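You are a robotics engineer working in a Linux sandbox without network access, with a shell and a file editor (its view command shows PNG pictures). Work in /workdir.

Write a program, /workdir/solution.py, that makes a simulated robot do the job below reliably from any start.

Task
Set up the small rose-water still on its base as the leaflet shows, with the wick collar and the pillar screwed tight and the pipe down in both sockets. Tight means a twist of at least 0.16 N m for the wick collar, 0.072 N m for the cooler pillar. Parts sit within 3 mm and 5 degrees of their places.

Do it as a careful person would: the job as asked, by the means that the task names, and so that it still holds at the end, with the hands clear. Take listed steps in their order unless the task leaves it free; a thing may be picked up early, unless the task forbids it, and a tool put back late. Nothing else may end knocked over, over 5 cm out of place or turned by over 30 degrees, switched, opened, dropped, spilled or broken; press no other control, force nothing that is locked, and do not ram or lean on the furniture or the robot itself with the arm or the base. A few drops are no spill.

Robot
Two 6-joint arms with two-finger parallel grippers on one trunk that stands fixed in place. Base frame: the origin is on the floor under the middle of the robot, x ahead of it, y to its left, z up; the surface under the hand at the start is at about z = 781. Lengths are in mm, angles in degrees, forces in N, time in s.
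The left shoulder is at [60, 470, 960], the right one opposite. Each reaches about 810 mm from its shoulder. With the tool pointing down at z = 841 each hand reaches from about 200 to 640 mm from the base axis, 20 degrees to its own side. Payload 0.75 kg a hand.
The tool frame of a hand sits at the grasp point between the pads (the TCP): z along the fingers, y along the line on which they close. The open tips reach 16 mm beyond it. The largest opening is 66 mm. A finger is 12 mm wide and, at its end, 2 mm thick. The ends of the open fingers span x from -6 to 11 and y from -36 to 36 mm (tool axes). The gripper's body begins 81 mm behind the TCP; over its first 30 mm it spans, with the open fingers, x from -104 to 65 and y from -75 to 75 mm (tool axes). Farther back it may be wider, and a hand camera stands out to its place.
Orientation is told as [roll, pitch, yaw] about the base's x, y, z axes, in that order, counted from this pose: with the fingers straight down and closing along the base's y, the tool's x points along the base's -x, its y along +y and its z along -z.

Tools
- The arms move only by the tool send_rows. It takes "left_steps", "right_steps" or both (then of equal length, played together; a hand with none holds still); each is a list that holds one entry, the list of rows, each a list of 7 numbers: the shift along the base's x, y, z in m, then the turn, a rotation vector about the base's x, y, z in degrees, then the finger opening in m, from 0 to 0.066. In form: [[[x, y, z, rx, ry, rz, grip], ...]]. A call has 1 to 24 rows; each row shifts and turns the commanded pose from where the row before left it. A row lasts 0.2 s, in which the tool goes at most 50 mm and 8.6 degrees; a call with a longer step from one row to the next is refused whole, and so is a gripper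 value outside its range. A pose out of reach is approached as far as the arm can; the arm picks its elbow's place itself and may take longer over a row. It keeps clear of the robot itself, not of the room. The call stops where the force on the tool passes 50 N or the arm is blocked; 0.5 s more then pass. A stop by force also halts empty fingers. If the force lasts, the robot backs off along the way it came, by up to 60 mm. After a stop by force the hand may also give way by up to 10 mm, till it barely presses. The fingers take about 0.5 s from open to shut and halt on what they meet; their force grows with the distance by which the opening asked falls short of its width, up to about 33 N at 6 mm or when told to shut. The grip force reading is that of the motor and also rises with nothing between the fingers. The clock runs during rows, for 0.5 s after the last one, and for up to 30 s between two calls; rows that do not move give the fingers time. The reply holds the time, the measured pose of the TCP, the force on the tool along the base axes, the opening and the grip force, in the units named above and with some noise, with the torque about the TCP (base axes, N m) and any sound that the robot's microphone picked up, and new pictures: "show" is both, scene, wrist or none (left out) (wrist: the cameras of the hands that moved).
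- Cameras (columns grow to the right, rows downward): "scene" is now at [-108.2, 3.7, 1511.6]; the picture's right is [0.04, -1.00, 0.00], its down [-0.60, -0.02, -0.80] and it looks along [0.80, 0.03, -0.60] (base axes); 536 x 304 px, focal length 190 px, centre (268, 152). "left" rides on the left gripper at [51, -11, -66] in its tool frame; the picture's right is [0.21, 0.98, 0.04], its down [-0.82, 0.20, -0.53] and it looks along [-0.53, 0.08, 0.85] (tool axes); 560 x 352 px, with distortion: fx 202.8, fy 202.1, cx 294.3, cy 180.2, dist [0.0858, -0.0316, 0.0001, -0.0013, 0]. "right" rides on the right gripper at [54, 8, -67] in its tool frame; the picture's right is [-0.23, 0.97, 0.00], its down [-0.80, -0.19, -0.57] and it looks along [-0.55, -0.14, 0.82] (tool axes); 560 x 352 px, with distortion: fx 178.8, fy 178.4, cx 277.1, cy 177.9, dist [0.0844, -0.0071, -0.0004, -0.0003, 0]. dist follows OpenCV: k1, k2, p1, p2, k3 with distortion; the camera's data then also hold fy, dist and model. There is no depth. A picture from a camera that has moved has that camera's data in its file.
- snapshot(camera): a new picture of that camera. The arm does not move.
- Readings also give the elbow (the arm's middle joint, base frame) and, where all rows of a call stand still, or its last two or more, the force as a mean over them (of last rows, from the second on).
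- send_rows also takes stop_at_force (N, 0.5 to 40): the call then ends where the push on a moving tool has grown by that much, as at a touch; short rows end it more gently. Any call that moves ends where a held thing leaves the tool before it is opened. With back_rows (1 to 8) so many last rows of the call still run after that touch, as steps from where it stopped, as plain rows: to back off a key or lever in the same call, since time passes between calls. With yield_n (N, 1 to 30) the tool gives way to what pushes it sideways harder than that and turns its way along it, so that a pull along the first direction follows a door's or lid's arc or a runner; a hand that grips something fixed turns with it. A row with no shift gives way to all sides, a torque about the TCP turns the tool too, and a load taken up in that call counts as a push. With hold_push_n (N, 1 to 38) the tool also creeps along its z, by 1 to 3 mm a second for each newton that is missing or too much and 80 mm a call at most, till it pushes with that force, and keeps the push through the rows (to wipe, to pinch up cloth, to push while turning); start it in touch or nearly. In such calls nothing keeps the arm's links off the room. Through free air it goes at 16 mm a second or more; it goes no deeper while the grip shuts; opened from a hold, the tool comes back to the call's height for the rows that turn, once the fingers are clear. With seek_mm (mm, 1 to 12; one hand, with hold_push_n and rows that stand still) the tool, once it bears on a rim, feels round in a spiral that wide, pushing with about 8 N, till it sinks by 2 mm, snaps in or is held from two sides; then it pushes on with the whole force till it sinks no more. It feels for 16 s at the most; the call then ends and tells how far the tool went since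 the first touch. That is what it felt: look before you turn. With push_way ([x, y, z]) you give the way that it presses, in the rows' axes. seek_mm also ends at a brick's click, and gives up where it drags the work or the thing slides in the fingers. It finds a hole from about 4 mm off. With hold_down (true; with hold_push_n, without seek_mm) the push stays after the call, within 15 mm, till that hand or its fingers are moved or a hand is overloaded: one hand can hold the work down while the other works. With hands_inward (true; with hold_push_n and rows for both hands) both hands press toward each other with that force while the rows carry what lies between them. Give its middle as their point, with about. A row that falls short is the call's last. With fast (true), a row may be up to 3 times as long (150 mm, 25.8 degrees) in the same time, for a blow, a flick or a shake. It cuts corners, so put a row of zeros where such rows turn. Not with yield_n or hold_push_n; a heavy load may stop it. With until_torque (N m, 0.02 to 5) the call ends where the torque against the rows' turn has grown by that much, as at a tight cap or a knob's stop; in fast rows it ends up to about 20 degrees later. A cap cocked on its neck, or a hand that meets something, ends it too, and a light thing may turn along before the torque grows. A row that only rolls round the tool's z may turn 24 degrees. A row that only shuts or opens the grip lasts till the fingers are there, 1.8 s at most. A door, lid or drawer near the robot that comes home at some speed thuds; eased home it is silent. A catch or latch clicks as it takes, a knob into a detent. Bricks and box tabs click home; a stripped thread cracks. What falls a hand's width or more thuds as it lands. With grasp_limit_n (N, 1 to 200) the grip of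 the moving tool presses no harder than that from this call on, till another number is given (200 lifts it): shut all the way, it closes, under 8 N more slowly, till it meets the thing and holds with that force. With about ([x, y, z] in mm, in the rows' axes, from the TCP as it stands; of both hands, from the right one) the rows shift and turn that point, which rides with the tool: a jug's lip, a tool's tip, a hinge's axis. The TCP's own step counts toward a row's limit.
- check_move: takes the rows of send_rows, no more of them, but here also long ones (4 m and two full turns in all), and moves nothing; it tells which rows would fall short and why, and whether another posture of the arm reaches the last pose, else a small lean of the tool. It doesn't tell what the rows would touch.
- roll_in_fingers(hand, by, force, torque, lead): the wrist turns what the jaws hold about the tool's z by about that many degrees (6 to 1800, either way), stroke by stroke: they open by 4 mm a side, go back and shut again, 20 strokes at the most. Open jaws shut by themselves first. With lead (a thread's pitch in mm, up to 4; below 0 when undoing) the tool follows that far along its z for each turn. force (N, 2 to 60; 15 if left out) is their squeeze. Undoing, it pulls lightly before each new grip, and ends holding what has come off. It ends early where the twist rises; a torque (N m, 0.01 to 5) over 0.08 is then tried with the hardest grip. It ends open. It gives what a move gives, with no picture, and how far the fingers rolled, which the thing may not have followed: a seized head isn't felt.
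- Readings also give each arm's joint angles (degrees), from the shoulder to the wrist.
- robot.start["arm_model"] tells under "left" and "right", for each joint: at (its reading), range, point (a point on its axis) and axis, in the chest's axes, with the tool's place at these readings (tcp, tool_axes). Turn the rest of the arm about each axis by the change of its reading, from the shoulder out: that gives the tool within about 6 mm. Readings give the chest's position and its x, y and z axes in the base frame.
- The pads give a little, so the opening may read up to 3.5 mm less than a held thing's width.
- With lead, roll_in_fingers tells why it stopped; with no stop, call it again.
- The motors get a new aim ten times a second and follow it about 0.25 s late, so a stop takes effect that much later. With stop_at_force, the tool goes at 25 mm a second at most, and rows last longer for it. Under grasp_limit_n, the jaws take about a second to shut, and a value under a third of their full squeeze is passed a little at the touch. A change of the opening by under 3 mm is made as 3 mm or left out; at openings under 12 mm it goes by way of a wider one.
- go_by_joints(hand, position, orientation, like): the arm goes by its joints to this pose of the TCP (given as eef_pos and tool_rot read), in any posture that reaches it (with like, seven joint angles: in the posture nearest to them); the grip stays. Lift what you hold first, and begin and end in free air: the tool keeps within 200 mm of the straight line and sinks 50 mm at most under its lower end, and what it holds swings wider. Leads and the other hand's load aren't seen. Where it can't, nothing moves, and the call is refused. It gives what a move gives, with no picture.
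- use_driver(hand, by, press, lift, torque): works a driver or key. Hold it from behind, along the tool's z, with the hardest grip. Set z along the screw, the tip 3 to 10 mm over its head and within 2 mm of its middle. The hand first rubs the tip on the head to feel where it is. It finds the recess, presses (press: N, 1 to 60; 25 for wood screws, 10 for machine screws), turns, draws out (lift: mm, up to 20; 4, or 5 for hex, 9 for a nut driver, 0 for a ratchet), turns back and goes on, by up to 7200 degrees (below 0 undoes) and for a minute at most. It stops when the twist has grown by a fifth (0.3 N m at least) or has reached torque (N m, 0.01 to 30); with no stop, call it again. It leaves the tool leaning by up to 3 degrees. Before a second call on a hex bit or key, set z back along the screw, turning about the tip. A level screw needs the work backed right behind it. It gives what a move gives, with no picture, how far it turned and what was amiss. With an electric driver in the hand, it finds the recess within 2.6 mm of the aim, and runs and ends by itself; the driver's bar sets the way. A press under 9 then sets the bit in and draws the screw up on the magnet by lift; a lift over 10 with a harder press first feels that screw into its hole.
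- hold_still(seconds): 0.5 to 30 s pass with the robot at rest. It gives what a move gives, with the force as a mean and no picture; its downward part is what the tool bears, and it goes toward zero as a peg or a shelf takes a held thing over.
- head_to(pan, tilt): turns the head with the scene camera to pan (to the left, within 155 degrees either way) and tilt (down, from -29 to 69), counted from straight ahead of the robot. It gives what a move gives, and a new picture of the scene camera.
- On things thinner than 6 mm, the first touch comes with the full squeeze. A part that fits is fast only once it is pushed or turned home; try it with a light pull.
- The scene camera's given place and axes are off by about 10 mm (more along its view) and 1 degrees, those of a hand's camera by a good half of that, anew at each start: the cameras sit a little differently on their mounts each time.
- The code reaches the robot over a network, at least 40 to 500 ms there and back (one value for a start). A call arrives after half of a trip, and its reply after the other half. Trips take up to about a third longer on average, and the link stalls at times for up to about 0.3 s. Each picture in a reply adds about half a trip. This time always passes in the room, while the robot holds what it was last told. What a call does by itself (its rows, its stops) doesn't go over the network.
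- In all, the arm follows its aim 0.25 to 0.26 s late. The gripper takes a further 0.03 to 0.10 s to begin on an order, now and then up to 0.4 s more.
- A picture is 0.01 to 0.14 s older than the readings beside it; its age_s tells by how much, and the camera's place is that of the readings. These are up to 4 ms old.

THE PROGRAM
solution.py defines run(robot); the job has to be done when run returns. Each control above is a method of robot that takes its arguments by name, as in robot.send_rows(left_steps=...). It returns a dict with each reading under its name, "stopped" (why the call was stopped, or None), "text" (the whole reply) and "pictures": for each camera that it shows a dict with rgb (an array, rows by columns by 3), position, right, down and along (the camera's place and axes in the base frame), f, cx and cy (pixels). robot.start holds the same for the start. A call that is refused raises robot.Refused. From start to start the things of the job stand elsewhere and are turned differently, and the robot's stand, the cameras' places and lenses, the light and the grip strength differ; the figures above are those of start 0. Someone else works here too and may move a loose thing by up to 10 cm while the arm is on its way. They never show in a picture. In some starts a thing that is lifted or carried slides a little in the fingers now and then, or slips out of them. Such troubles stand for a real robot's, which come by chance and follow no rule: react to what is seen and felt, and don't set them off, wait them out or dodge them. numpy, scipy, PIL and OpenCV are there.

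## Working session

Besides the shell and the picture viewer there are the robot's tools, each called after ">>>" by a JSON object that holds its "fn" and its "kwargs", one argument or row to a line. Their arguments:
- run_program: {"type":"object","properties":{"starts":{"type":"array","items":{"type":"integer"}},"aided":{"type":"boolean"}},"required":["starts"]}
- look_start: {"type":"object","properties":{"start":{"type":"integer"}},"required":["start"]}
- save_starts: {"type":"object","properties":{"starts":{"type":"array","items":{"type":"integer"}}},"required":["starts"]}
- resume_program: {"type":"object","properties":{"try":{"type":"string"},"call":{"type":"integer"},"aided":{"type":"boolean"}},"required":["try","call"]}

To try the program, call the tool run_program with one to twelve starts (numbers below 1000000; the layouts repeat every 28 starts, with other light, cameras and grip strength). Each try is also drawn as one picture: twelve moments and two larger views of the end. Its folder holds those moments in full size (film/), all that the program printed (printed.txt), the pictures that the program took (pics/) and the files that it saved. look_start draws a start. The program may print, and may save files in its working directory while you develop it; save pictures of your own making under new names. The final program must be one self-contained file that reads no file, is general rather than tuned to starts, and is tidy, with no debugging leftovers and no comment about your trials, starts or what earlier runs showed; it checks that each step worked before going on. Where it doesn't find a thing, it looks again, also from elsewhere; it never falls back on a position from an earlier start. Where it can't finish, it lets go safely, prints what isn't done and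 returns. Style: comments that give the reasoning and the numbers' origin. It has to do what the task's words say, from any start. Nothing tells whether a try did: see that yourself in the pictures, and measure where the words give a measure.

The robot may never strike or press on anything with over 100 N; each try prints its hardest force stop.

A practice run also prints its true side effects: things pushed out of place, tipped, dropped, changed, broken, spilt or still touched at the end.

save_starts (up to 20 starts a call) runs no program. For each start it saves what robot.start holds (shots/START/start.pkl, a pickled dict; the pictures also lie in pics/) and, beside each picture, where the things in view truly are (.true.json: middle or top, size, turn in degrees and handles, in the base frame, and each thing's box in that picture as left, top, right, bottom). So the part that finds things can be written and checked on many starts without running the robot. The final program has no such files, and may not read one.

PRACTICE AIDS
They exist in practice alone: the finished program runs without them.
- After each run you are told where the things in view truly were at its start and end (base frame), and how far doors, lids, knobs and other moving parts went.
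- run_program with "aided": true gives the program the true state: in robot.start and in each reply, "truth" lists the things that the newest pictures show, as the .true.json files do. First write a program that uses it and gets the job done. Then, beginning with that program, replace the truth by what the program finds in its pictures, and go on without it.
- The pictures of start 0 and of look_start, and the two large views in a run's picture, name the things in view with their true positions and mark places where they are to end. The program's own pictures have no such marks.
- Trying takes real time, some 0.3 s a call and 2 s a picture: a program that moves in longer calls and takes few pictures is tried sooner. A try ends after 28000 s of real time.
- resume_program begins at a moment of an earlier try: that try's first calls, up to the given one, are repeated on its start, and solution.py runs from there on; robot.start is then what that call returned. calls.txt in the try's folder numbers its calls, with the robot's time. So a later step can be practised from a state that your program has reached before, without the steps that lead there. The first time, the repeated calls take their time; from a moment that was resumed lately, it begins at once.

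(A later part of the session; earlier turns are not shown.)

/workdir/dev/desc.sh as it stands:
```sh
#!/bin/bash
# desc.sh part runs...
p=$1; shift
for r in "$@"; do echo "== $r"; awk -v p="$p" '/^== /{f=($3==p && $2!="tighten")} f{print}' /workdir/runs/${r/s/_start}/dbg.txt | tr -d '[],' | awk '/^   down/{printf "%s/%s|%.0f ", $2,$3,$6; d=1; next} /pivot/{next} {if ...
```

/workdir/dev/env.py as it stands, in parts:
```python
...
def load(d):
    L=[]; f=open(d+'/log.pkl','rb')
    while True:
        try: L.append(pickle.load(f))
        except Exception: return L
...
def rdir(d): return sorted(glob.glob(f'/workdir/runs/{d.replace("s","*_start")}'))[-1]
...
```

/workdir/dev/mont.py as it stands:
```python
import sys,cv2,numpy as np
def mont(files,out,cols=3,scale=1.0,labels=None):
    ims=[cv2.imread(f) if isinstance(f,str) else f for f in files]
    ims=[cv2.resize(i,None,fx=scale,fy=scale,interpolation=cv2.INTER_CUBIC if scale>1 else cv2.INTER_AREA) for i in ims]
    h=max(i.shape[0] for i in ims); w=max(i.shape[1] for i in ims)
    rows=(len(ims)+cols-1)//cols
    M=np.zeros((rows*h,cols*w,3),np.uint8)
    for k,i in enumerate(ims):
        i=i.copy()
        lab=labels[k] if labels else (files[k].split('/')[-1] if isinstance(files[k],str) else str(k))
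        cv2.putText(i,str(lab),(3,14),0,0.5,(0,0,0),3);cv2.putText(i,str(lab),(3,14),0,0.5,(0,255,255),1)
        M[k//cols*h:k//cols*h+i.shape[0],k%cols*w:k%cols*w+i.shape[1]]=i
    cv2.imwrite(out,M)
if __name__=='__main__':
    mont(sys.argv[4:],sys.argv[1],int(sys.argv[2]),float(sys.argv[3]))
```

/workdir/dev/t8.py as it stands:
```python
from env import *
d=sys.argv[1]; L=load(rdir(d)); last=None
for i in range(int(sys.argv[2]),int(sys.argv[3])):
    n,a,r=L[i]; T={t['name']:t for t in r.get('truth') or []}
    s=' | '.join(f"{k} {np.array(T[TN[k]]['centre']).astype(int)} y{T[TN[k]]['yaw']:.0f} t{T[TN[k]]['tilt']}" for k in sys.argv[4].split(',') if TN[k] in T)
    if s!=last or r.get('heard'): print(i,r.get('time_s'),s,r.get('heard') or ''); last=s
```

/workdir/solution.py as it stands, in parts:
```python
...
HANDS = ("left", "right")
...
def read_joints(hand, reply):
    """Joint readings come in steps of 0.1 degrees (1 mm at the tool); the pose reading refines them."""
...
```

>>> {"fn": "run_program", "kwargs": {
  "starts": [226,228,128,130,240,254],
  "aided": true
}}

```text
start 226: the program ran to its end; ended at 2273 s after 1371 calls; force stops 0; side effects: none; picture: runs/059_start226/film.png
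truly, at the start (base frame, mm): still base middle [571.0, 69.0, 794.0], turned -64.0 degrees; spirit burner middle [604.0, -313.0, 818.0], turned -12.0 degrees; stove ring middle [530.0, -200.0, 834.0], turned 151.0 degrees; still pot middle [666.0, -171.0, 842.0], turned -112.0 degrees; petal basket middle [526.0, -329.0, 829.0], turned 129.0 degrees; onion head middle [681.0, -324.0, 840.0], turned 4.0 degrees; receiver bottle middle [393.0, 261.0, 836.0], turned -83.0 degrees; drip funnel middle [430.0, -252.0, 791.0], turned -29.0 degrees; cooler drum middle [451.0, 429.0, 830.0], turned -70.0 degrees; swan neck pipe middle [569.0, 411.0, 823.0], turned -70.0 degrees; wick collar middle [380.0, 326.0, 812.0], turned -8.0 degrees; cooler pillar middle [526.0, 320.0, 862.0], turned -92.0 degrees; still cooler board middle [466.0, 374.0, 802.0], turned -70.0 degrees; still pot board middle [604.0, -255.0, 789.0], turned -79.0 degrees
truly, at the end (base frame, mm): still base middle [543.0, 40.0, 794.0], turned -75.0 degrees; spirit burner middle [525.0, 109.0, 808.0], turned 65.0 degrees; stove ring middle [526.0, 109.0, 831.0], turned 160.0 degrees; still pot middle [526.0, 110.0, 900.0], turned 22.0 degrees; onion head middle [527.0, 110.0, 972.0], turned 10.0 degrees; receiver bottle middle [565.0, -46.0, 827.0], turned -176.0 degrees; drip funnel middle [565.0, -47.0, 868.0], turned -150.0 degrees; cooler drum middle [584.0, -42.0, 942.0], turned -76.0 degrees; swan neck pipe middle [547.0, 32.0, 1010.0], turned -76.0 degrees; cooler pillar middle [619.0, -33.0, 877.0], turned -37.0 degrees; still cooler board middle [466.0, 374.0, 802.0], turned -70.0 degrees; small green t-shirt middle [318.0, 774.0, 813.0], its own corners (two of the hem, then the upper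 outer ends) [[309.0, 723.0, 786.0], [300.0, 788.0, 785.0], [280.0, 853.0, 785.0], [369.0, 718.0, 785.0]], the middle of its top edge [321.0, 831.0, 806.0], 20% lying open
truly, parts that move: kitchen scale tare button slides from 0 (shut) to 2 (open) mm: -0 at the start, -0 to -0 on the way, -0 at the end
Seated the burner: 0.3 mm aside, 1.4 mm up, 1.2 degrees off.
Starting over with the collar: the collar does not sit right.
Seated the collar: 0.0 mm aside, 5.7 mm up, 0.0 degrees off.
Tightened the collar: 1140 degrees, 0.29 N m.
Seated the burner: 1.0 mm aside, 0.8 mm up, 0.9 degrees off.
Seated the ring: 0.8 mm aside, 0.5 mm up, 0.2 degrees off.
Seated the pot: 1.4 mm aside, 1.4 mm up, 0.3 degrees off.
Seated the basket: 0.4 mm aside, -0.3 mm up, 0.8 degrees off.
Seated the head: 0.8 mm aside, -0.6 mm up, 0.4 degrees off.
Seated the pillar: 0.0 mm aside, 4.1 mm up, 0.0 degrees off.
Tightened the pillar: 1783 degrees, 0.13 N m.
Seated the bottle: 0.8 mm aside, 0.7 mm up, 0.7 degrees off.
Seated the funnel: 1.3 mm aside, -0.9 mm up, 0.8 degrees off.
Seated the drum: 0.6 mm aside, 2.0 mm up, 1.4 degrees off.
Seated the pipe: 1.2 mm aside, -0.3 mm up, 3.0 degrees off.
The still is set up.

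start 228: the program ran to its end; ended at 1710 s after 1017 calls; force stops 0; side effects: none; picture: runs/059_start228/film.png
truly, at the start (base frame, mm): still base middle [480.0, -91.0, 792.0], turned -88.0 degrees; spirit burner middle [550.0, -336.0, 815.0], turned -103.0 degrees; stove ring middle [408.0, -427.0, 832.0], turned -142.0 degrees; still pot middle [559.0, -432.0, 839.0], turned 57.0 degrees; petal basket middle [483.0, -323.0, 827.0], turned -38.0 degrees; onion head middle [360.0, -309.0, 837.0], turned 102.0 degrees; receiver bottle middle [503.0, 375.0, 833.0], turned 62.0 degrees; drip funnel middle [290.0, -352.0, 795.0], turned -54.0 degrees; cooler drum middle [434.0, 237.0, 828.0], turned 90.0 degrees; swan neck pipe middle [330.0, 295.0, 820.0], turned 90.0 degrees; wick collar middle [517.0, 281.0, 809.0], turned 126.0 degrees; cooler pillar middle [401.0, 365.0, 859.0], turned 98.0 degrees; still cooler board middle [439.0, 294.0, 799.0], turned 90.0 degrees; kitchen scale tare button middle [735.0, 237.0, 795.0], slid to -0.0 (shut 0.0, open 2.0); still pot board middle [458.0, -394.0, 787.0], turned 88.0 degrees
truly, at the end (base frame, mm): still base middle [483.0, -92.0, 792.0], turned -87.0 degrees; spirit burner middle [479.0, -21.0, 805.0], turned 171.0 degrees; stove ring middle [479.0, -20.0, 829.0], turned -41.0 degrees; still pot middle [479.0, -20.0, 897.0], turned 68.0 degrees; onion head middle [479.0, -20.0, 969.0], turned 78.0 degrees; receiver bottle middle [488.0, -182.0, 824.0], turned 49.0 degrees; drip funnel middle [487.0, -182.0, 865.0], turned -148.0 degrees; cooler drum middle [506.0, -181.0, 939.0], turned -86.0 degrees; swan neck pipe middle [482.0, -101.0, 1007.0], turned -87.0 degrees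; wick collar middle [479.0, -21.0, 826.0], turned 118.0 degrees; cooler pillar middle [543.0, -178.0, 874.0], turned -96.0 degrees; still pot board middle [458.0, -394.0, 787.0], turned 88.0 degrees; small green t-shirt middle [379.0, 657.0, 810.0], its own corners (two of the hem, then the upper outer ends) [[359.0, 609.0, 783.0], [364.0, 675.0, 783.0], [357.0, 742.0, 783.0], [417.0, 593.0, 783.0]], the middle of its top edge [392.0, 712.0, 803.0], 20% lying open; small wicker basket middle [373.0, 656.0, 813.0], turned -89.0 degrees; still cooler board middle [439.0, 294.0, 799.0], turned 90.0 degrees; saffron mortar middle [599.0, 579.0, 810.0], turned -89.0 degrees
truly, parts that move: kitchen scale tare button slides from 0 (shut) to 2 (open) mm: -0 at the start, -0 to -0 on the way, -0 at the end
Seated the burner: 0.3 mm aside, 1.1 mm up, 0.7 degrees off.
Seated the collar: 0.0 mm aside, 2.9 mm up, 0.0 degrees off.
Tightened the collar: 1110 degrees, 0.23 N m.
Seated the burner: 1.0 mm aside, 0.6 mm up, 0.3 degrees off.
Starting over with the ring: the ring is not where it was.
Seated the ring: 0.6 mm aside, 0.8 mm up, 0.7 degrees off.
Seated the pot: 0.8 mm aside, 0.6 mm up, 0.5 degrees off.
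Seated the basket: 0.4 mm aside, -0.8 mm up, 0.2 degrees off.
Seated the head: 1.1 mm aside, -1.2 mm up, 0.9 degrees off.
Seated the pillar: 0.0 mm aside, 3.3 mm up, 0.0 degrees off.
Tightened the pillar: 1580 degrees, 0.11 N m.
Seated the bottle: 0.9 mm aside, 1.2 mm up, 0.5 degrees off.
Seated the funnel: 0.6 mm aside, -1.1 mm up, 0.3 degrees off.
Seated the drum: 1.1 mm aside, 1.4 mm up, 1.7 degrees off.
Seated the pipe: 0.2 mm aside, 1.0 mm up, 2.5 degrees off.
The still is set up.

start 128: the program ran to its end; ended at 2902 s after 1450 calls; force stops 0; side effects: none; picture: runs/059_start128/film.png
truly, at the start (base frame, mm): still base middle [547.0, 23.0, 804.0], turned -91.0 degrees; spirit burner middle [687.0, -174.0, 826.0], turned -172.0 degrees; stove ring middle [685.0, -337.0, 843.0], turned -41.0 degrees; still pot middle [530.0, -377.0, 851.0], turned 49.0 degrees; petal basket middle [598.0, -202.0, 838.0], turned 115.0 degrees; onion head middle [514.0, -237.0, 849.0], turned -56.0 degrees; receiver bottle middle [525.0, 495.0, 847.0], turned -178.0 degrees; drip funnel middle [411.0, -262.0, 807.0], turned -79.0 degrees; cooler drum middle [521.0, 349.0, 841.0], turned 122.0 degrees; swan neck pipe middle [393.0, 329.0, 828.0], turned 119.0 degrees; wick collar middle [587.0, 439.0, 822.0], turned -4.0 degrees; cooler pillar middle [417.0, 436.0, 873.0], turned 172.0 degrees; still cooler board middle [491.0, 399.0, 812.0], turned 125.0 degrees; still pot board middle [593.0, -290.0, 798.0], turned 104.0 degrees
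truly, at the end (base frame, mm): still base middle [544.0, 25.0, 804.0], turned -91.0 degrees; spirit burner middle [546.0, 97.0, 818.0], turned -168.0 degrees; stove ring middle [546.0, 98.0, 842.0], turned 81.0 degrees; still pot middle [546.0, 98.0, 912.0], turned 21.0 degrees; onion head middle [546.0, 98.0, 987.0], turned -115.0 degrees; receiver bottle middle [543.0, -68.0, 837.0], turned -144.0 degrees; drip funnel middle [542.0, -68.0, 880.0], turned -115.0 degrees; cooler drum middle [561.0, -68.0, 956.0], turned -91.0 degrees; swan neck pipe middle [543.0, 15.0, 1026.0], turned -92.0 degrees; cooler pillar middle [599.0, -69.0, 889.0], turned -130.0 degrees; still cooler board middle [491.0, 399.0, 812.0], turned 125.0 degrees; small green t-shirt middle [318.0, 735.0, 822.0], its own corners (two of the hem, then the upper outer ends) [[308.0, 684.0, 795.0], [300.0, 749.0, 794.0], [282.0, 815.0, 794.0], [368.0, 678.0, 794.0]], the middle of its top edge [322.0, 791.0, 815.0], 20% lying open; small wicker basket middle [313.0, 732.0, 825.0], turned -79.0 degrees; saffron mortar middle [549.0, 697.0, 821.0], turned -79.0 degrees
truly, parts that move: kitchen scale tare button slides from 0 (shut) to 2 (open) mm: -0 at the start, -0 to -0 on the way, -0 at the end; pepper mill crank turns from 0 (shut) to 360 (open) degrees: 0 at the start, 0 to 0 on the way, 0 at the end
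Starting over with the burner: the burner is not where it was.
Seated the burner: 0.6 mm aside, 1.6 mm up, 0.2 degrees off.
Seated the collar: 0.0 mm aside, 3.4 mm up, 0.0 degrees off.
Tightened the collar: 1164 degrees, 0.37 N m.
Seated the burner: 0.8 mm aside, 0.8 mm up, 0.1 degrees off.
Seated the ring: 0.6 mm aside, 1.2 mm up, 0.3 degrees off.
Seated the pot: 0.5 mm aside, 0.9 mm up, 0.3 degrees off.
Seated the basket: 0.3 mm aside, -0.6 mm up, 0.6 degrees off.
Seated the head: 0.5 mm aside, 0.2 mm up, 0.2 degrees off.
Seated the pillar: 0.0 mm aside, 4.1 mm up, 0.0 degrees off.
Tightened the pillar: 1674 degrees, 0.19 N m.
Seated the bottle: 0.6 mm aside, 0.9 mm up, 0.2 degrees off.
Seated the funnel: 0.8 mm aside, -0.4 mm up, 0.5 degrees off.
Seated the drum: 0.6 mm aside, 1.6 mm up, 1.6 degrees off.
Starting over with the pipe: the pipe does not go into its seat.
Starting over with the pipe: the pipe does not go into its seat.
Seated the pipe: 1.3 mm aside, 1.5 mm up, 2.8 degrees off.
The still is set up.

start 130: the program ran to its end; ended at 1809 s after 907 calls; force stops 0; side effects: rs cooler is still touched; picture: runs/059_start130/film.png
truly, at the start (base frame, mm): still base middle [466.0, 12.0, 791.0], turned 96.0 degrees; spirit burner middle [479.0, 305.0, 813.0], turned 93.0 degrees; stove ring middle [392.0, 378.0, 830.0], turned -174.0 degrees; still pot middle [509.0, 455.0, 838.0], turned -159.0 degrees; petal basket middle [417.0, 248.0, 825.0], turned 10.0 degrees; onion head middle [559.0, 317.0, 836.0], turned 93.0 degrees; receiver bottle middle [388.0, -403.0, 833.0], turned 151.0 degrees; drip funnel middle [320.0, -253.0, 788.0], turned 113.0 degrees; cooler drum middle [495.0, -261.0, 827.0], turned -96.0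 degrees; swan neck pipe middle [595.0, -329.0, 820.0], turned -96.0 degrees; wick collar middle [365.0, -326.0, 808.0], turned -135.0 degrees; cooler pillar middle [516.0, -394.0, 859.0], turned -147.0 degrees; still pot board middle [468.0, 364.0, 785.0], turned -66.0 degrees; still cooler board middle [485.0, -318.0, 798.0], turned -96.0 degrees
truly, at the end (base frame, mm): still base middle [467.0, 10.0, 791.0], turned 96.0 degrees; stove ring middle [475.0, -63.0, 828.0], turned 8.0 degrees; still pot middle [476.0, -63.0, 898.0], turned -82.0 degrees; onion head middle [475.0, -63.0, 971.0], turned -34.0 degrees; receiver bottle middle [458.0, 101.0, 823.0], turned 99.0 degrees; drip funnel middle [458.0, 100.0, 865.0], turned -4.0 degrees; cooler drum middle [439.0, 99.0, 985.0], turned 95.0 degrees; swan neck pipe middle [595.0, -330.0, 820.0], turned -96.0 degrees; cooler pillar middle [402.0, 96.0, 875.0], turned 9.0 degrees; still pot board middle [468.0, 364.0, 785.0], turned -66.0 degrees
truly, parts that move: kitchen scale tare button slides from 0 (shut) to 2 (open) mm: -0 at the start, -0 to -0 on the way, -0 at the end
Seated the burner: 0.6 mm aside, 1.4 mm up, 0.4 degrees off.
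Seated the collar: 0.0 mm aside, 2.7 mm up, 0.0 degrees off.
Tightened the collar: 1135 degrees, 0.26 N m.
Seated the burner: 0.6 mm aside, 1.2 mm up, 0.4 degrees off.
Seated the ring: 1.5 mm aside, 1.3 mm up, 0.5 degrees off.
Seated the pot: 1.0 mm aside, 0.5 mm up, 0.1 degrees off.
Seated the basket: 0.7 mm aside, -0.1 mm up, 0.1 degrees off.
Seated the head: 0.8 mm aside, -0.2 mm up, 0.8 degrees off.
Seated the pillar: 0.0 mm aside, 4.1 mm up, 0.0 degrees off.
Tightened the pillar: 1760 degrees, 0.15 N m.
Seated the bottle: 0.8 mm aside, -0.1 mm up, 0.3 degrees off.
Seated the funnel: 0.4 mm aside, 1.0 mm up, 0.4 degrees off.
Starting over with the drum: the drum has slipped out of the fingers.
Starting over with the drum: a pose was out of reach.
Starting over with the drum: a pose was out of reach.
Starting over with the drum: a pose was out of reach.
Starting over with the drum: a pose was out of reach.
Stopped: a pose was out of reach. Not done: seat the drum, seat the pipe.

start 240: the program ran to its end; ended at 1877 s after 1042 calls; force stops 0; side effects: none; picture: runs/059_start240/film.png
truly, at the start (base frame, mm): still base middle [547.0, 23.0, 804.0], turned -91.0 degrees; spirit burner middle [687.0, -174.0, 826.0], turned -172.0 degrees; stove ring middle [685.0, -337.0, 843.0], turned -41.0 degrees; still pot middle [530.0, -377.0, 851.0], turned 49.0 degrees; petal basket middle [598.0, -202.0, 838.0], turned 115.0 degrees; onion head middle [514.0, -237.0, 849.0], turned -56.0 degrees; receiver bottle middle [525.0, 495.0, 847.0], turned -178.0 degrees; drip funnel middle [411.0, -262.0, 807.0], turned -79.0 degrees; cooler drum middle [521.0, 349.0, 841.0], turned 122.0 degrees; swan neck pipe middle [393.0, 329.0,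 828.0], turned 119.0 degrees; wick collar middle [587.0, 439.0, 822.0], turned -4.0 degrees; cooler pillar middle [417.0, 436.0, 873.0], turned 172.0 degrees; still cooler board middle [491.0, 399.0, 812.0], turned 125.0 degrees
truly, at the end (base frame, mm): still base middle [548.0, 21.0, 804.0], turned -91.0 degrees; spirit burner middle [548.0, 94.0, 818.0], turned 101.0 degrees; stove ring middle [548.0, 95.0, 842.0], turned 22.0 degrees; still pot middle [547.0, 94.0, 912.0], turned -13.0 degrees; onion head middle [546.0, 94.0, 987.0], turned -132.0 degrees; receiver bottle middle [547.0, -71.0, 837.0], turned -97.0 degrees; drip funnel middle [546.0, -70.0, 880.0], turned -114.0 degrees; cooler drum middle [565.0, -72.0, 956.0], turned -91.0 degrees; swan neck pipe middle [547.0, 11.0, 1026.0], turned -90.0 degrees; wick collar middle [548.0, 94.0, 840.0], turned 21.0 degrees; cooler pillar middle [603.0, -72.0, 889.0], turned -134.0 degrees; still cooler board middle [491.0, 399.0, 812.0], turned 125.0 degrees; small green t-shirt middle [318.0, 735.0, 822.0], its own corners (two of the hem, then the upper outer ends) [[308.0, 684.0, 795.0], [300.0, 749.0, 794.0], [282.0, 815.0, 794.0], [368.0, 678.0, 794.0]], the middle of its top edge [322.0, 791.0, 815.0], 20% lying open; small wicker basket middle [313.0, 732.0, 825.0], turned -79.0 degrees; saffron mortar middle [549.0, 697.0, 821.0], turned -79.0 degrees; still pot board middle [593.0, -290.0, 798.0], turned 104.0 degrees
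truly, parts that move: kitchen scale tare button slides from 0 (shut) to 2 (open) mm: -0 at the start, -0 to -0 on the way, -0 at the end
Seated the burner: 0.4 mm aside, 1.3 mm up, 1.2 degrees off.
Seated the collar: 0.0 mm aside, 4.6 mm up, 0.0 degrees off.
Tightened the collar: 1180 degrees, 0.22 N m.
Seated the burner: 0.0 mm aside, 1.0 mm up, 0.8 degrees off.
Seated the ring: 1.0 mm aside, 1.4 mm up, 0.4 degrees off.
Seated the pot: 1.0 mm aside, -0.0 mm up, 0.3 degrees off.
Seated the basket: 0.3 mm aside, -0.1 mm up, 0.6 degrees off.
Seated the head: 1.0 mm aside, -0.3 mm up, 0.3 degrees off.
Seated the pillar: 0.0 mm aside, 4.1 mm up, 0.0 degrees off.
Tightened the pillar: 1692 degrees, 0.12 N m.
Seated the bottle: 1.0 mm aside, -0.7 mm up, 1.0 degrees off.
Seated the funnel: 1.2 mm aside, 0.5 mm up, 1.0 degrees off.
Seated the drum: 0.8 mm aside, 1.5 mm up, 1.5 degrees off.
Seated the pipe: 1.7 mm aside, 0.2 mm up, 2.2 degrees off.
The still is set up.

start 254: the simulator could not run this start; take another
```

```bash
cd /workdir; awk '/^== seat drum/,0' runs/059_start130/dbg.txt | grep -v "^ *above\|^ *down\|pivot\|check base\|review\|FINAL" | cut -c1-150 | head -60; tail -3 runs/059_start254/printed.txt; ls -la --time-style=full-iso runs/059_start*/dbg.txt
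```

```text
== seat drum call 801 t 1571.5
  meet 8.1 [ 377.  -99. 1012.] 27.0
drum 34.2 [('right', 21, 30), ('left', 56, 80)]
   check drum 0.75 1093 [-0.2 -0.5 -0.2 -0.1  0.   0.7]
   check drum 0.78 1061 [ 0.2 -0.1  0.2 -0.1 -0.  -0. ]
   approach [ 0.7  0.2  0.4  0.  -0.3 -0.2] [-2.0, -0.3, 4.7]
   grip 21.6 21.5 33.3
   inhand drum 0.8 765 [-0.5 -0.6  0.1 -0.  -0.2 -0.3]
  meet 7.4 [ 404.  106. 1066.] 32.0
FAIL drum the drum has slipped out of the fingers 813
== recover drum call 813 t 1596.6
   found? drum [ 508. -247.  829.] 26.0 0.258 0.67 False False
   found? drum [ 508. -247.  829.] 26.0 0.261 0.67 False False
   found? drum [ 508. -247.  829.] 26.0 0.258 0.67 False False
   found? drum [ 508. -247.  829.] 26.0 0.262 0.67 False False
   found? drum [ 508. -247.  829.] 26.0 0.26 0.67 False False
   found? drum [ 508. -247.  829.] 26.0 0.259 0.67 False False
   find drum [0.   0.   0.24 0.  ]
== seat drum call 861 t 1684.7
  meet 7.7 [ 432.  133. 1045.] 10.0
drum 29.6 [('right', 56, 55), ('left', 21, 65)]
   check drum 0.65 910 [-0.5 -0.8 -0.4 -0.5  1.3 -0.3]
   check drum 0.66 889 [-0.8  1.   0.4  0.3  0.6 -0.5]
   approach [ 0.7 -0.4  0.  -0.  -0.2 -0. ] [-1.7, 0.3, 4.2]
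   grip 54.7 56.2 33.2
   inhand drum 0.63 603 [-0.2 -0.3  0.2  0.  -1.1 -0.3]
  meet 7.1 [ 477.  108. 1055.] 9.0
   inhand drum 0.58 603 [-0.3 -0.4  0.2  0.  -0.2 -0.3]
   check drum 0.64 1070 [-0.8  0.9  0.5 -0.4 -0.6  0.7]
   check drum 0.67 1055 [-0.6  1.5  0.6  0.4  0.7  0.7]
   approach [ 0.2 -0.6  0.9  1.1 -0.2 -0.3] [1.9, -0.5, 3.2]
   grip 21.1 21.5 32.8
   inhand drum 0.6 769 [-0.6 -0.2  0.9 -0.8  0.1 -0.6]
   vantage [-0.  0.  0.] 0.0 0.0
   inhand drum 0.62 792 [-0.1 -0.2  0.1  0.3 -0.4  0.2]
   bearer pillar [ 0.  0. -0. -0. -0. -0.]
   inhand drum 0.64 795 [ 0.1  0.2  0.6  0.1 -0.4  0.3]
   bearer pillar [ 0.  0. -0.  0. -0. -0.]
   route 0.0 [4. 4.]
   route 0.67 [4. 4.]
   route 0.67 [4. 4.]
FAIL drum a pose was out of reach 899
== recover drum call 899 t 1797.2
FAIL drum a pose was out of reach 900
== recover drum call 900 t 1798.7
FAIL drum a pose was out of reach 901
== recover drum call 901 t 1800.3
FAIL drum a pose was out of reach 902
== recover drum call 902 t 1801.9
FAIL drum a pose was out of reach 903
== end  call 906 t 1808.1
-rw-r--r-- 1 agent agent 64281 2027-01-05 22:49:29.971635650 +0000 runs/059_start128/dbg.txt
-rw-r--r-- 1 agent agent 39876 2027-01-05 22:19:11.462743994 +0000 runs/059_start130/dbg.txt
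-rw-r--r-- 1 agent agent 54942 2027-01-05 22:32:16.510772687 +0000 runs/059_start226/dbg.txt
-rw-r--r-- 1 agent agent 43083 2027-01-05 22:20:28.934746826 +0000 runs/059_start228/dbg.txt
-rw-r--r-- 1 agent agent 44153 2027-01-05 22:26:20.750759684 +0000 runs/059_start240/dbg.txttail: cannot open 'runs/059_start254/printed.txt' for reading: No such file or directory
```

```bash
cd /workdir && W=260 dev/desc.sh pipe 059s128 | cut -c1-260
```

```text
== 059s128
T1035(1.4 0.2 55.8 y0 t1) T1050(0.3 2.2 25.8 y0 t1)    spot 169 203 248 off  0.9  2.1 27.4  0.7  0.9  0.4
T1058(-1.6 0.1 15.8 y-1 t0) 2./17.7|3 
T1073(-1.7 2.1 29.8 y3 t2)    spot 197 161 277 off -0.9  2.2 31.7  0.7  2.2  3.9
T1077(0.4 -0.8 14.8 y-1 t0) 1.5/11.5|2 6./16.2|-3 
T1096(-4.7 2.1 31.8 y6 t4)    spot 167 211 250 off -4.1  2.5 34.2  0.9  3.9  6.4
T1104(2.4 -1.8 16.8 y-1 t0) 0.3/16.2|1 1.6/12.8|3 3./11.3|3 5.4/6.|2 5./5.9|2 4.7/5.|3 4.1/5.3|2 4.1/5.3|4 
T1137(2.3 2.2 30.8 y7 t6)    spot 172 181 234 off -0.4  2.8 32.2  3.9  4.8  6.9
T1140(1.4 -0.8 15.8 y-1 t1) 4.4/17.1|3 
T1152(1.4 1.2 27.8 y4 t3)    spot 170 194 199 off -1.2  1.8 29.   1.2  3.   4.4
T1155(2.4 -1.8 16.8 y-1 t0) 4.3/18.1|4 
FAIL pipe the pipe does not go into its seat 1157
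T1195(2.4 -1.8 56.8 y3 t3) T1209(3.4 -1.8 27.8 y0 t1)    spot 158 191 207 off  2.  -1.3 27.7  0.1  0.3  0.9
T1214(1.4 -0.8 18.8 y-2 t1) 1.6/19.6|-1 2.5/16.2|4 
T1233(4.3 2.2 28.8 y7 t3)    spot 178 193 286 off  1.4  2.5 29.1 -1.4  3.1  7.3
T1241(3.4 -0.8 18.8 y-1 t1) 5.1/18.4|-0 
T1255(1.4 1.2 31.8 y3 t2)    spot 164 203 202 off -0.6  1.8 31.7  0.3  2.1  3.7
T1261(3.4 -0.8 16.8 y-1 t1) 2.2/17.1|3 1.9/18.1|-6 
T1280(-0.6 -0.8 31.8 y3 t3)    spot 157 200 254 off -3.2 -0.7 32.1  0.8  2.   3.7
T1282(2.4 -0.8 17.8 y-1 t1) 2.7/19.8|4 0.3/19.1|-6 1.5/17.2|0 1.5/17.|7 0.8/15.8|2 2.1/15.1|10 
T1306(2.4 1.2 29.8 y3 t3)    spot 170 202 231 off  0.   1.3 30.8  1.2  2.6  3.7
T1310(1.4 -1.8 16.8 y-1 t1) 2.6/17.5|4 
FAIL pipe the pipe does not go into its seat 1312
T1352(172.6 -124.8 -90.2 y-34 t16) T1397(0.4 0.2 57.8 y-1 t2) T1412(0.4 1.2 27.8 y0 t1)    spot 120 212 203 off -2.1  1.2 28.1  0.5  0.6  1. 
T1416(2.4 0.2 17.8 y-1 t1) 2./15.6|4 1.6/8.3|4 0.8/6.2|4 0.6/4.5|4 0.4/3.|5 0.6/1.3|4 1.3/0.9|8 0.7/0.5|10 
T1440(1.4 0.2 -0.2 y-1 t1) T1448(0.4 -0.8 -0.2 y-1 t2) 
```

```bash
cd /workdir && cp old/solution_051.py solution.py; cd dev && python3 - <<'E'
from env import *
L=load(rdir('059s130'))
for i in range(890,904):
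    n,a,r=L[i]
    if r.get('right_eef_pos') is None: continue
    hs=[h for h in HANDS if h+'_steps' in a] or [a.get('hand')]
    h=hs[0]; rows=np.array(a[h+'_steps'][0]) if h+'_steps' in a else None
    print(i,n[:4],h,r[h+'_eef_pos'],read_joints(h,r).round(),None if rows is None else (len(rows),(rows[:,:3].sum(0)*1000).round()),'| L',r['left_eef_pos'],r['left_elbow'],'R',r['right_elbow'])
    for l in r['text'].split('\n'):
        if 'reach' in l: print('     ',l[:420])
E
```

```text
890 send left [406.1, 280.7, 1140.8] [ 41.  -2.  81. -24.  88.  32.] (24, array([-51., 193.,  47.])) | L [406.1, 280.7, 1140.8] [97.9, 437.9, 1261.8] R [1.1, -470.0, 1260.1]
891 send left [452.4, 95.3, 1055.3] [ 63.  31.  67. -62.  83.  96.] (15, array([  47., -182.,  -87.])) | L [452.4, 95.3, 1055.3] [154.1, 288.9, 1187.9] R [1.1, -470.0, 1260.1]
893 send left [453.4, 95.7, 1045.9] [ 62.  31.  68. -62.  82.  97.] (4, array([ 0.,  0., -9.])) | L [453.4, 95.7, 1045.9] [155.1, 287.9, 1186.9] R [1.1, -470.0, 1260.1]
894 send left [451.5, 98.0, 1028.2] [ 62.  31.  70. -62.  81. 100.] (3, array([ -2.,   1., -18.])) | L [451.5, 98.0, 1028.2] [156.2, 287.0, 1185.0] R [1.1, -470.0, 1260.1]
896 send right [99.1, -129.9, 1113.0] [ 90. -11.  93. -12.  86.   2.] (24, array([-251.,  343.,  -22.])) | L [451.5, 98.1, 1027.9] [156.2, 287.0, 1185.0] R [60.0, -467.9, 1265.9]
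897 send right [254.0, 85.5, 981.1] [ 91.  56.  51. -85.  93.  17.] (19, array([ 154.,  214., -127.])) | L [451.5, 98.1, 1027.9] [156.2, 287.0, 1185.0] R [57.8, -189.0, 1080.1]
899 send right [248.7, 62.8, 1011.3] [ 91.  46.  56. -76.  93.  15.] (24, array([-163., -217.,  133.])) | L [451.5, 98.1, 1027.8] [156.2, 287.0, 1185.0] R [58.1, -212.1, 1124.0]
      right hand out of reach, approached as far as the arm can: row 4 (row 4: the arm would meet the other arm; short by 9.0 mm and 3.0 degrees)
900 send right [248.6, 62.8, 1011.1] [ 91.  46.  56. -76.  93.  15.] (24, array([  19., -535.,  178.])) | L [451.5, 98.1, 1027.8] [156.2, 287.0, 1185.0] R [58.1, -212.1, 1124.0]
      right hand out of reach, approached as far as the arm can: row 1 (row 1: the arm would meet the other arm; short by 39.0 mm and 3.0 degrees)
901 send right [248.6, 62.8, 1011.1] [ 91.  46.  56. -76.  93.  15.] (24, array([  -8., -535.,  191.])) | L [451.5, 98.1, 1027.8] [156.2, 287.0, 1185.0] R [58.1, -212.1, 1124.0]
      right hand out of reach, approached as far as the arm can: row 1 (row 1: the arm would meet the other arm; short by 37.0 mm and 3.0 degrees)
902 send right [248.6, 62.8, 1011.1] [ 91.  46.  56. -76.  93.  15.] (24, array([  -8., -535.,  191.])) | L [451.5, 98.1, 1027.8] [156.2, 287.0, 1185.0] R [58.1, -212.1, 1124.0]
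      right hand out of reach, approached as far as the arm can: row 1 (row 1: the arm would meet the other arm; short by 38.0 mm and 3.0 degrees)
903 send right [248.6, 62.8, 1011.1] [ 91.  46.  56. -76.  93.  15.] (24, array([  -8., -535.,  191.])) | L [451.5, 98.1, 1027.8] [156.2, 287.0, 1185.0] R [58.1, -212.1, 1124.0]
      right hand out of reach, approached as far as the arm can: row 1 (row 1: the arm would meet the other arm; short by 38.0 mm and 3.0 degrees)
```

```bash
cd /workdir/dev && python3 t8.py 059s128 1050 1062 drum,pipe,head | cut -c1-140; echo; python3 t8.py 059s128 1076 1084 drum,pipe,head | cut -c1-140; echo; python3 t8.py 059s128 1103 1122 drum,pipe,head | cut -c1-140; awk '/^== seat pipe/,/^FAIL/' ../runs/059_start128/dbg.txt | grep "^pipe\|pivot\|down\|above 8" | head -44 | cut -c1-100
```

```text
1050 1843.9 drum [561 -68 956] y-91 t2 | pipe [ 546   15 1052] y-91 t1 | head [546  99 987] y-115 t0 
1051 1845.2 drum [561 -68 956] y-91 t2 | pipe [ 545   17 1050] y-92 t1 | head [546  99 987] y-115 t0 
1052 1846.3 drum [561 -68 956] y-91 t2 | pipe [ 544   17 1046] y-92 t0 | head [546  99 987] y-115 t0 
1054 1848.0 drum [561 -68 956] y-91 t2 | pipe [ 543   16 1044] y-92 t0 | head [546  99 987] y-115 t0 
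1055 1848.8 drum [561 -68 956] y-91 t2 | pipe [ 543   15 1042] y-92 t0 | head [546  99 987] y-115 t0 
1056 1849.7 drum [561 -68 956] y-91 t2 | pipe [ 543   16 1042] y-92 t0 | head [546  99 987] y-115 t0 
1057 1850.7 drum [561 -68 956] y-91 t2 | pipe [ 543   15 1042] y-92 t0 | head [546  99 987] y-115 t0 
1058 1851.5 drum [561 -68 956] y-91 t2 | pipe [ 544   17 1042] y-92 t0 | head [546  99 987] y-115 t0 
1060 None drum [561 -68 956] y-91 t2 | pipe [ 544   17 1041] y-92 t0 | head [546  99 987] y-115 t0 
1061 1854.1 drum [561 -68 956] y-91 t2 | pipe [ 545   17 1055] y-88 t2 | head [546  99 987] y-115 t0 

1076 1914.3 drum [561 -68 956] y-91 t2 | pipe [ 544   15 1044] y-92 t0 | head [546  99 987] y-115 t0 
1077 1915.2 drum [561 -68 956] y-91 t2 | pipe [ 543   15 1041] y-92 t0 | head [546  99 987] y-115 t0 
1078 1916.2 drum [561 -68 956] y-91 t2 | pipe [ 543   16 1036] y-92 t0 | head [546  99 987] y-115 t0 
1080 1917.4 drum [562 -67 956] y-92 t2 | pipe [ 543   16 1039] y-90 t1 | head [546  99 987] y-115 t0 
1081 None drum [562 -68 956] y-92 t2 | pipe [ 543   15 1039] y-90 t1 | head [546  99 987] y-115 t0 
1082 1918.9 drum [561 -68 956] y-92 t2 | pipe [ 547   20 1058] y-85 t4 | head [546  99 987] y-115 t0 

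1103 1997.0 drum [561 -68 956] y-92 t2 | pipe [ 545   14 1043] y-92 t1 | head [546  99 987] y-115 t0 
1104 1997.9 drum [561 -68 956] y-92 t2 | pipe [ 542   13 1043] y-92 t0 | head [546  99 987] y-115 t0 
1105 1998.9 drum [561 -68 956] y-92 t2 | pipe [ 543   14 1040] y-92 t0 | head [546  99 987] y-115 t0 
1107 2000.3 drum [561 -68 956] y-92 t2 | pipe [ 543   16 1037] y-92 t0 | head [546  99 987] y-115 t0 
1109 2001.7 drum [561 -68 956] y-92 t2 | pipe [ 544   15 1036] y-92 t0 | head [546  99 987] y-115 t0 
1110 None drum [561 -68 956] y-92 t2 | pipe [ 544   15 1034] y-92 t0 | head [546  99 987] y-115 t0 
1111 2003.0 drum [561 -69 956] y-90 t2 | pipe [ 546   14 1031] y-94 t2 | head [549  98 989] y-115 t4 
1112 None drum [561 -69 956] y-90 t2 | pipe [ 545   14 1031] y-94 t2 | head [549  98 988] y-115 t4 
1113 2004.6 drum [561 -70 956] y-89 t2 | pipe [ 544   13 1030] y-93 t2 | head [547  97 988] y-115 t2 
1114 None drum [561 -70 956] y-89 t2 | pipe [ 544   13 1030] y-93 t2 | head [547  97 988] y-115 t3 
1115 2006.1 drum [561 -70 956] y-89 t2 | pipe [ 543   13 1030] y-92 t2 | head [546  97 988] y-115 t2 
1116 None drum [561 -70 956] y-89 t2 | pipe [ 543   13 1029] y-92 t2 | head [546  97 988] y-115 t2 
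1117 2007.6 drum [561 -71 956] y-87 t2 | pipe [ 541   11 1030] y-92 t2 | head [545  96 989] y-114 t4 
1118 None drum [561 -71 956] y-87 t2 | pipe [ 541   11 1030] y-91 t2 | head [545  96 989] y-114 t4 
1119 2009.1 drum [561 -72 956] y-86 t2 | pipe [ 540    9 1030] y-91 t3 | head [544  95 989] y-114 t6 
1121 2011.1 drum [561 -70 956] y-88 t2 | pipe [ 542   14 1050] y-93 t3 | head [546  98 987] y-114 t0 
pipe 15.5 [('left', 18, 60)]
   above 8 [1.8 8.1] 0.5 [13.0, -17.5, 2.6]
   pivot [-3.1 -0.1 -1.5  0.  -4.6 -0. ]
   down [ 2.  17.7] [13.3, -16.8, 2.9]
   above 8 [ 1.7 10. ] 0.5 [12.3, -18.6, 2.9]
   pivot [-2.1 -0.  -1.   0.  -3.1 -0. ]
   down [ 1.5 11.5] [13.8, -16.2, 1.9]
   pivot [-3.5 -0.  -2.1  0.  -5.4 -0. ]
   down [ 6.  16.2] [-11.9, 16.1, -3.1]
   above 8 [0.6 6.3] 0.1 [14.0, -18.9, 3.9]
   pivot [-0.2  0.  -0.1 -0.  -0.3 -0. ]
   down [ 0.3 16.2] [8.9, -12.9, 1.0]
   pivot [-0.1  0.  -0.1 -0.  -0.2 -0. ]
   down [ 1.6 12.8] [13.1, -17.3, 2.9]
   pivot [2.  0.  0.8 0.  2.9 0. ]
   down [ 3.  11.3] [11.0, -15.1, 3.0]
   pivot [1.3 0.  0.5 0.  1.9 0. ]
   down [5.4 6. ] [13.0, -15.7, 1.5]
   pivot [0.7 0.  0.2 0.  1.  0. ]
   down [5.  5.9] [13.8, -14.6, 2.5]
   pivot [1.1 0.  0.3 0.  1.5 0. ]
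   down [4.7 5. ] [14.8, -13.5, 2.9]
   pivot [1.3 0.  0.4 0.  1.9 0. ]
   down [4.1 5.3] [15.1, -14.1, 2.0]
   pivot [1.8 0.  0.4 0.  2.5 0. ]
   down [4.1 5.3] [14.0, -13.0, 3.9]
   above 8 [1.8 9.5] 0.5 [12.2, -16.7, 2.8]
   pivot [-4.9 -0.  -1.3 -0.  -6.4  0. ]
   down [ 4.4 17.1] [12.2, -14.9, 2.6]
   above 8 [0.8 9.8] 0.3 [12.5, -17.0, 2.4]
   pivot [-4.6 -0.  -1.2 -0.  -5.8  0. ]
   down [ 4.3 18.1] [12.4, -17.1, 3.6]
pipe 4.8 [('left', 15, 55)]
   above 8 [0.4 8.3] 0.3 [13.6, -16.9, 3.3]
   pivot [2.1 0.  0.4 0.  2.7 0. ]
   down [ 1.6 19.6] [-1.3, 1.2, -0.9]
   pivot [ 1.6  0.   0.2  0.   2.  -0. ]
   down [ 2.5 16.2] [11.1, -14.7, 3.6]
   above 8 [0.8 9.7] 0.7 [13.4, -17.4, 3.5]
   pivot [-4.2 -0.  -1.   0.  -5.2 -0. ]
   down [ 5.1 18.4] [-2.4, 3.3, -0.1]
   above 8 [0.9 8.5] 0.6 [13.7, -17.1, 2.8]
   pivot [-2.5 -0.  -0.7  0.  -3.2 -0. ]
   down [ 2.2 17.1] [13.4, -16.8, 3.1]
```

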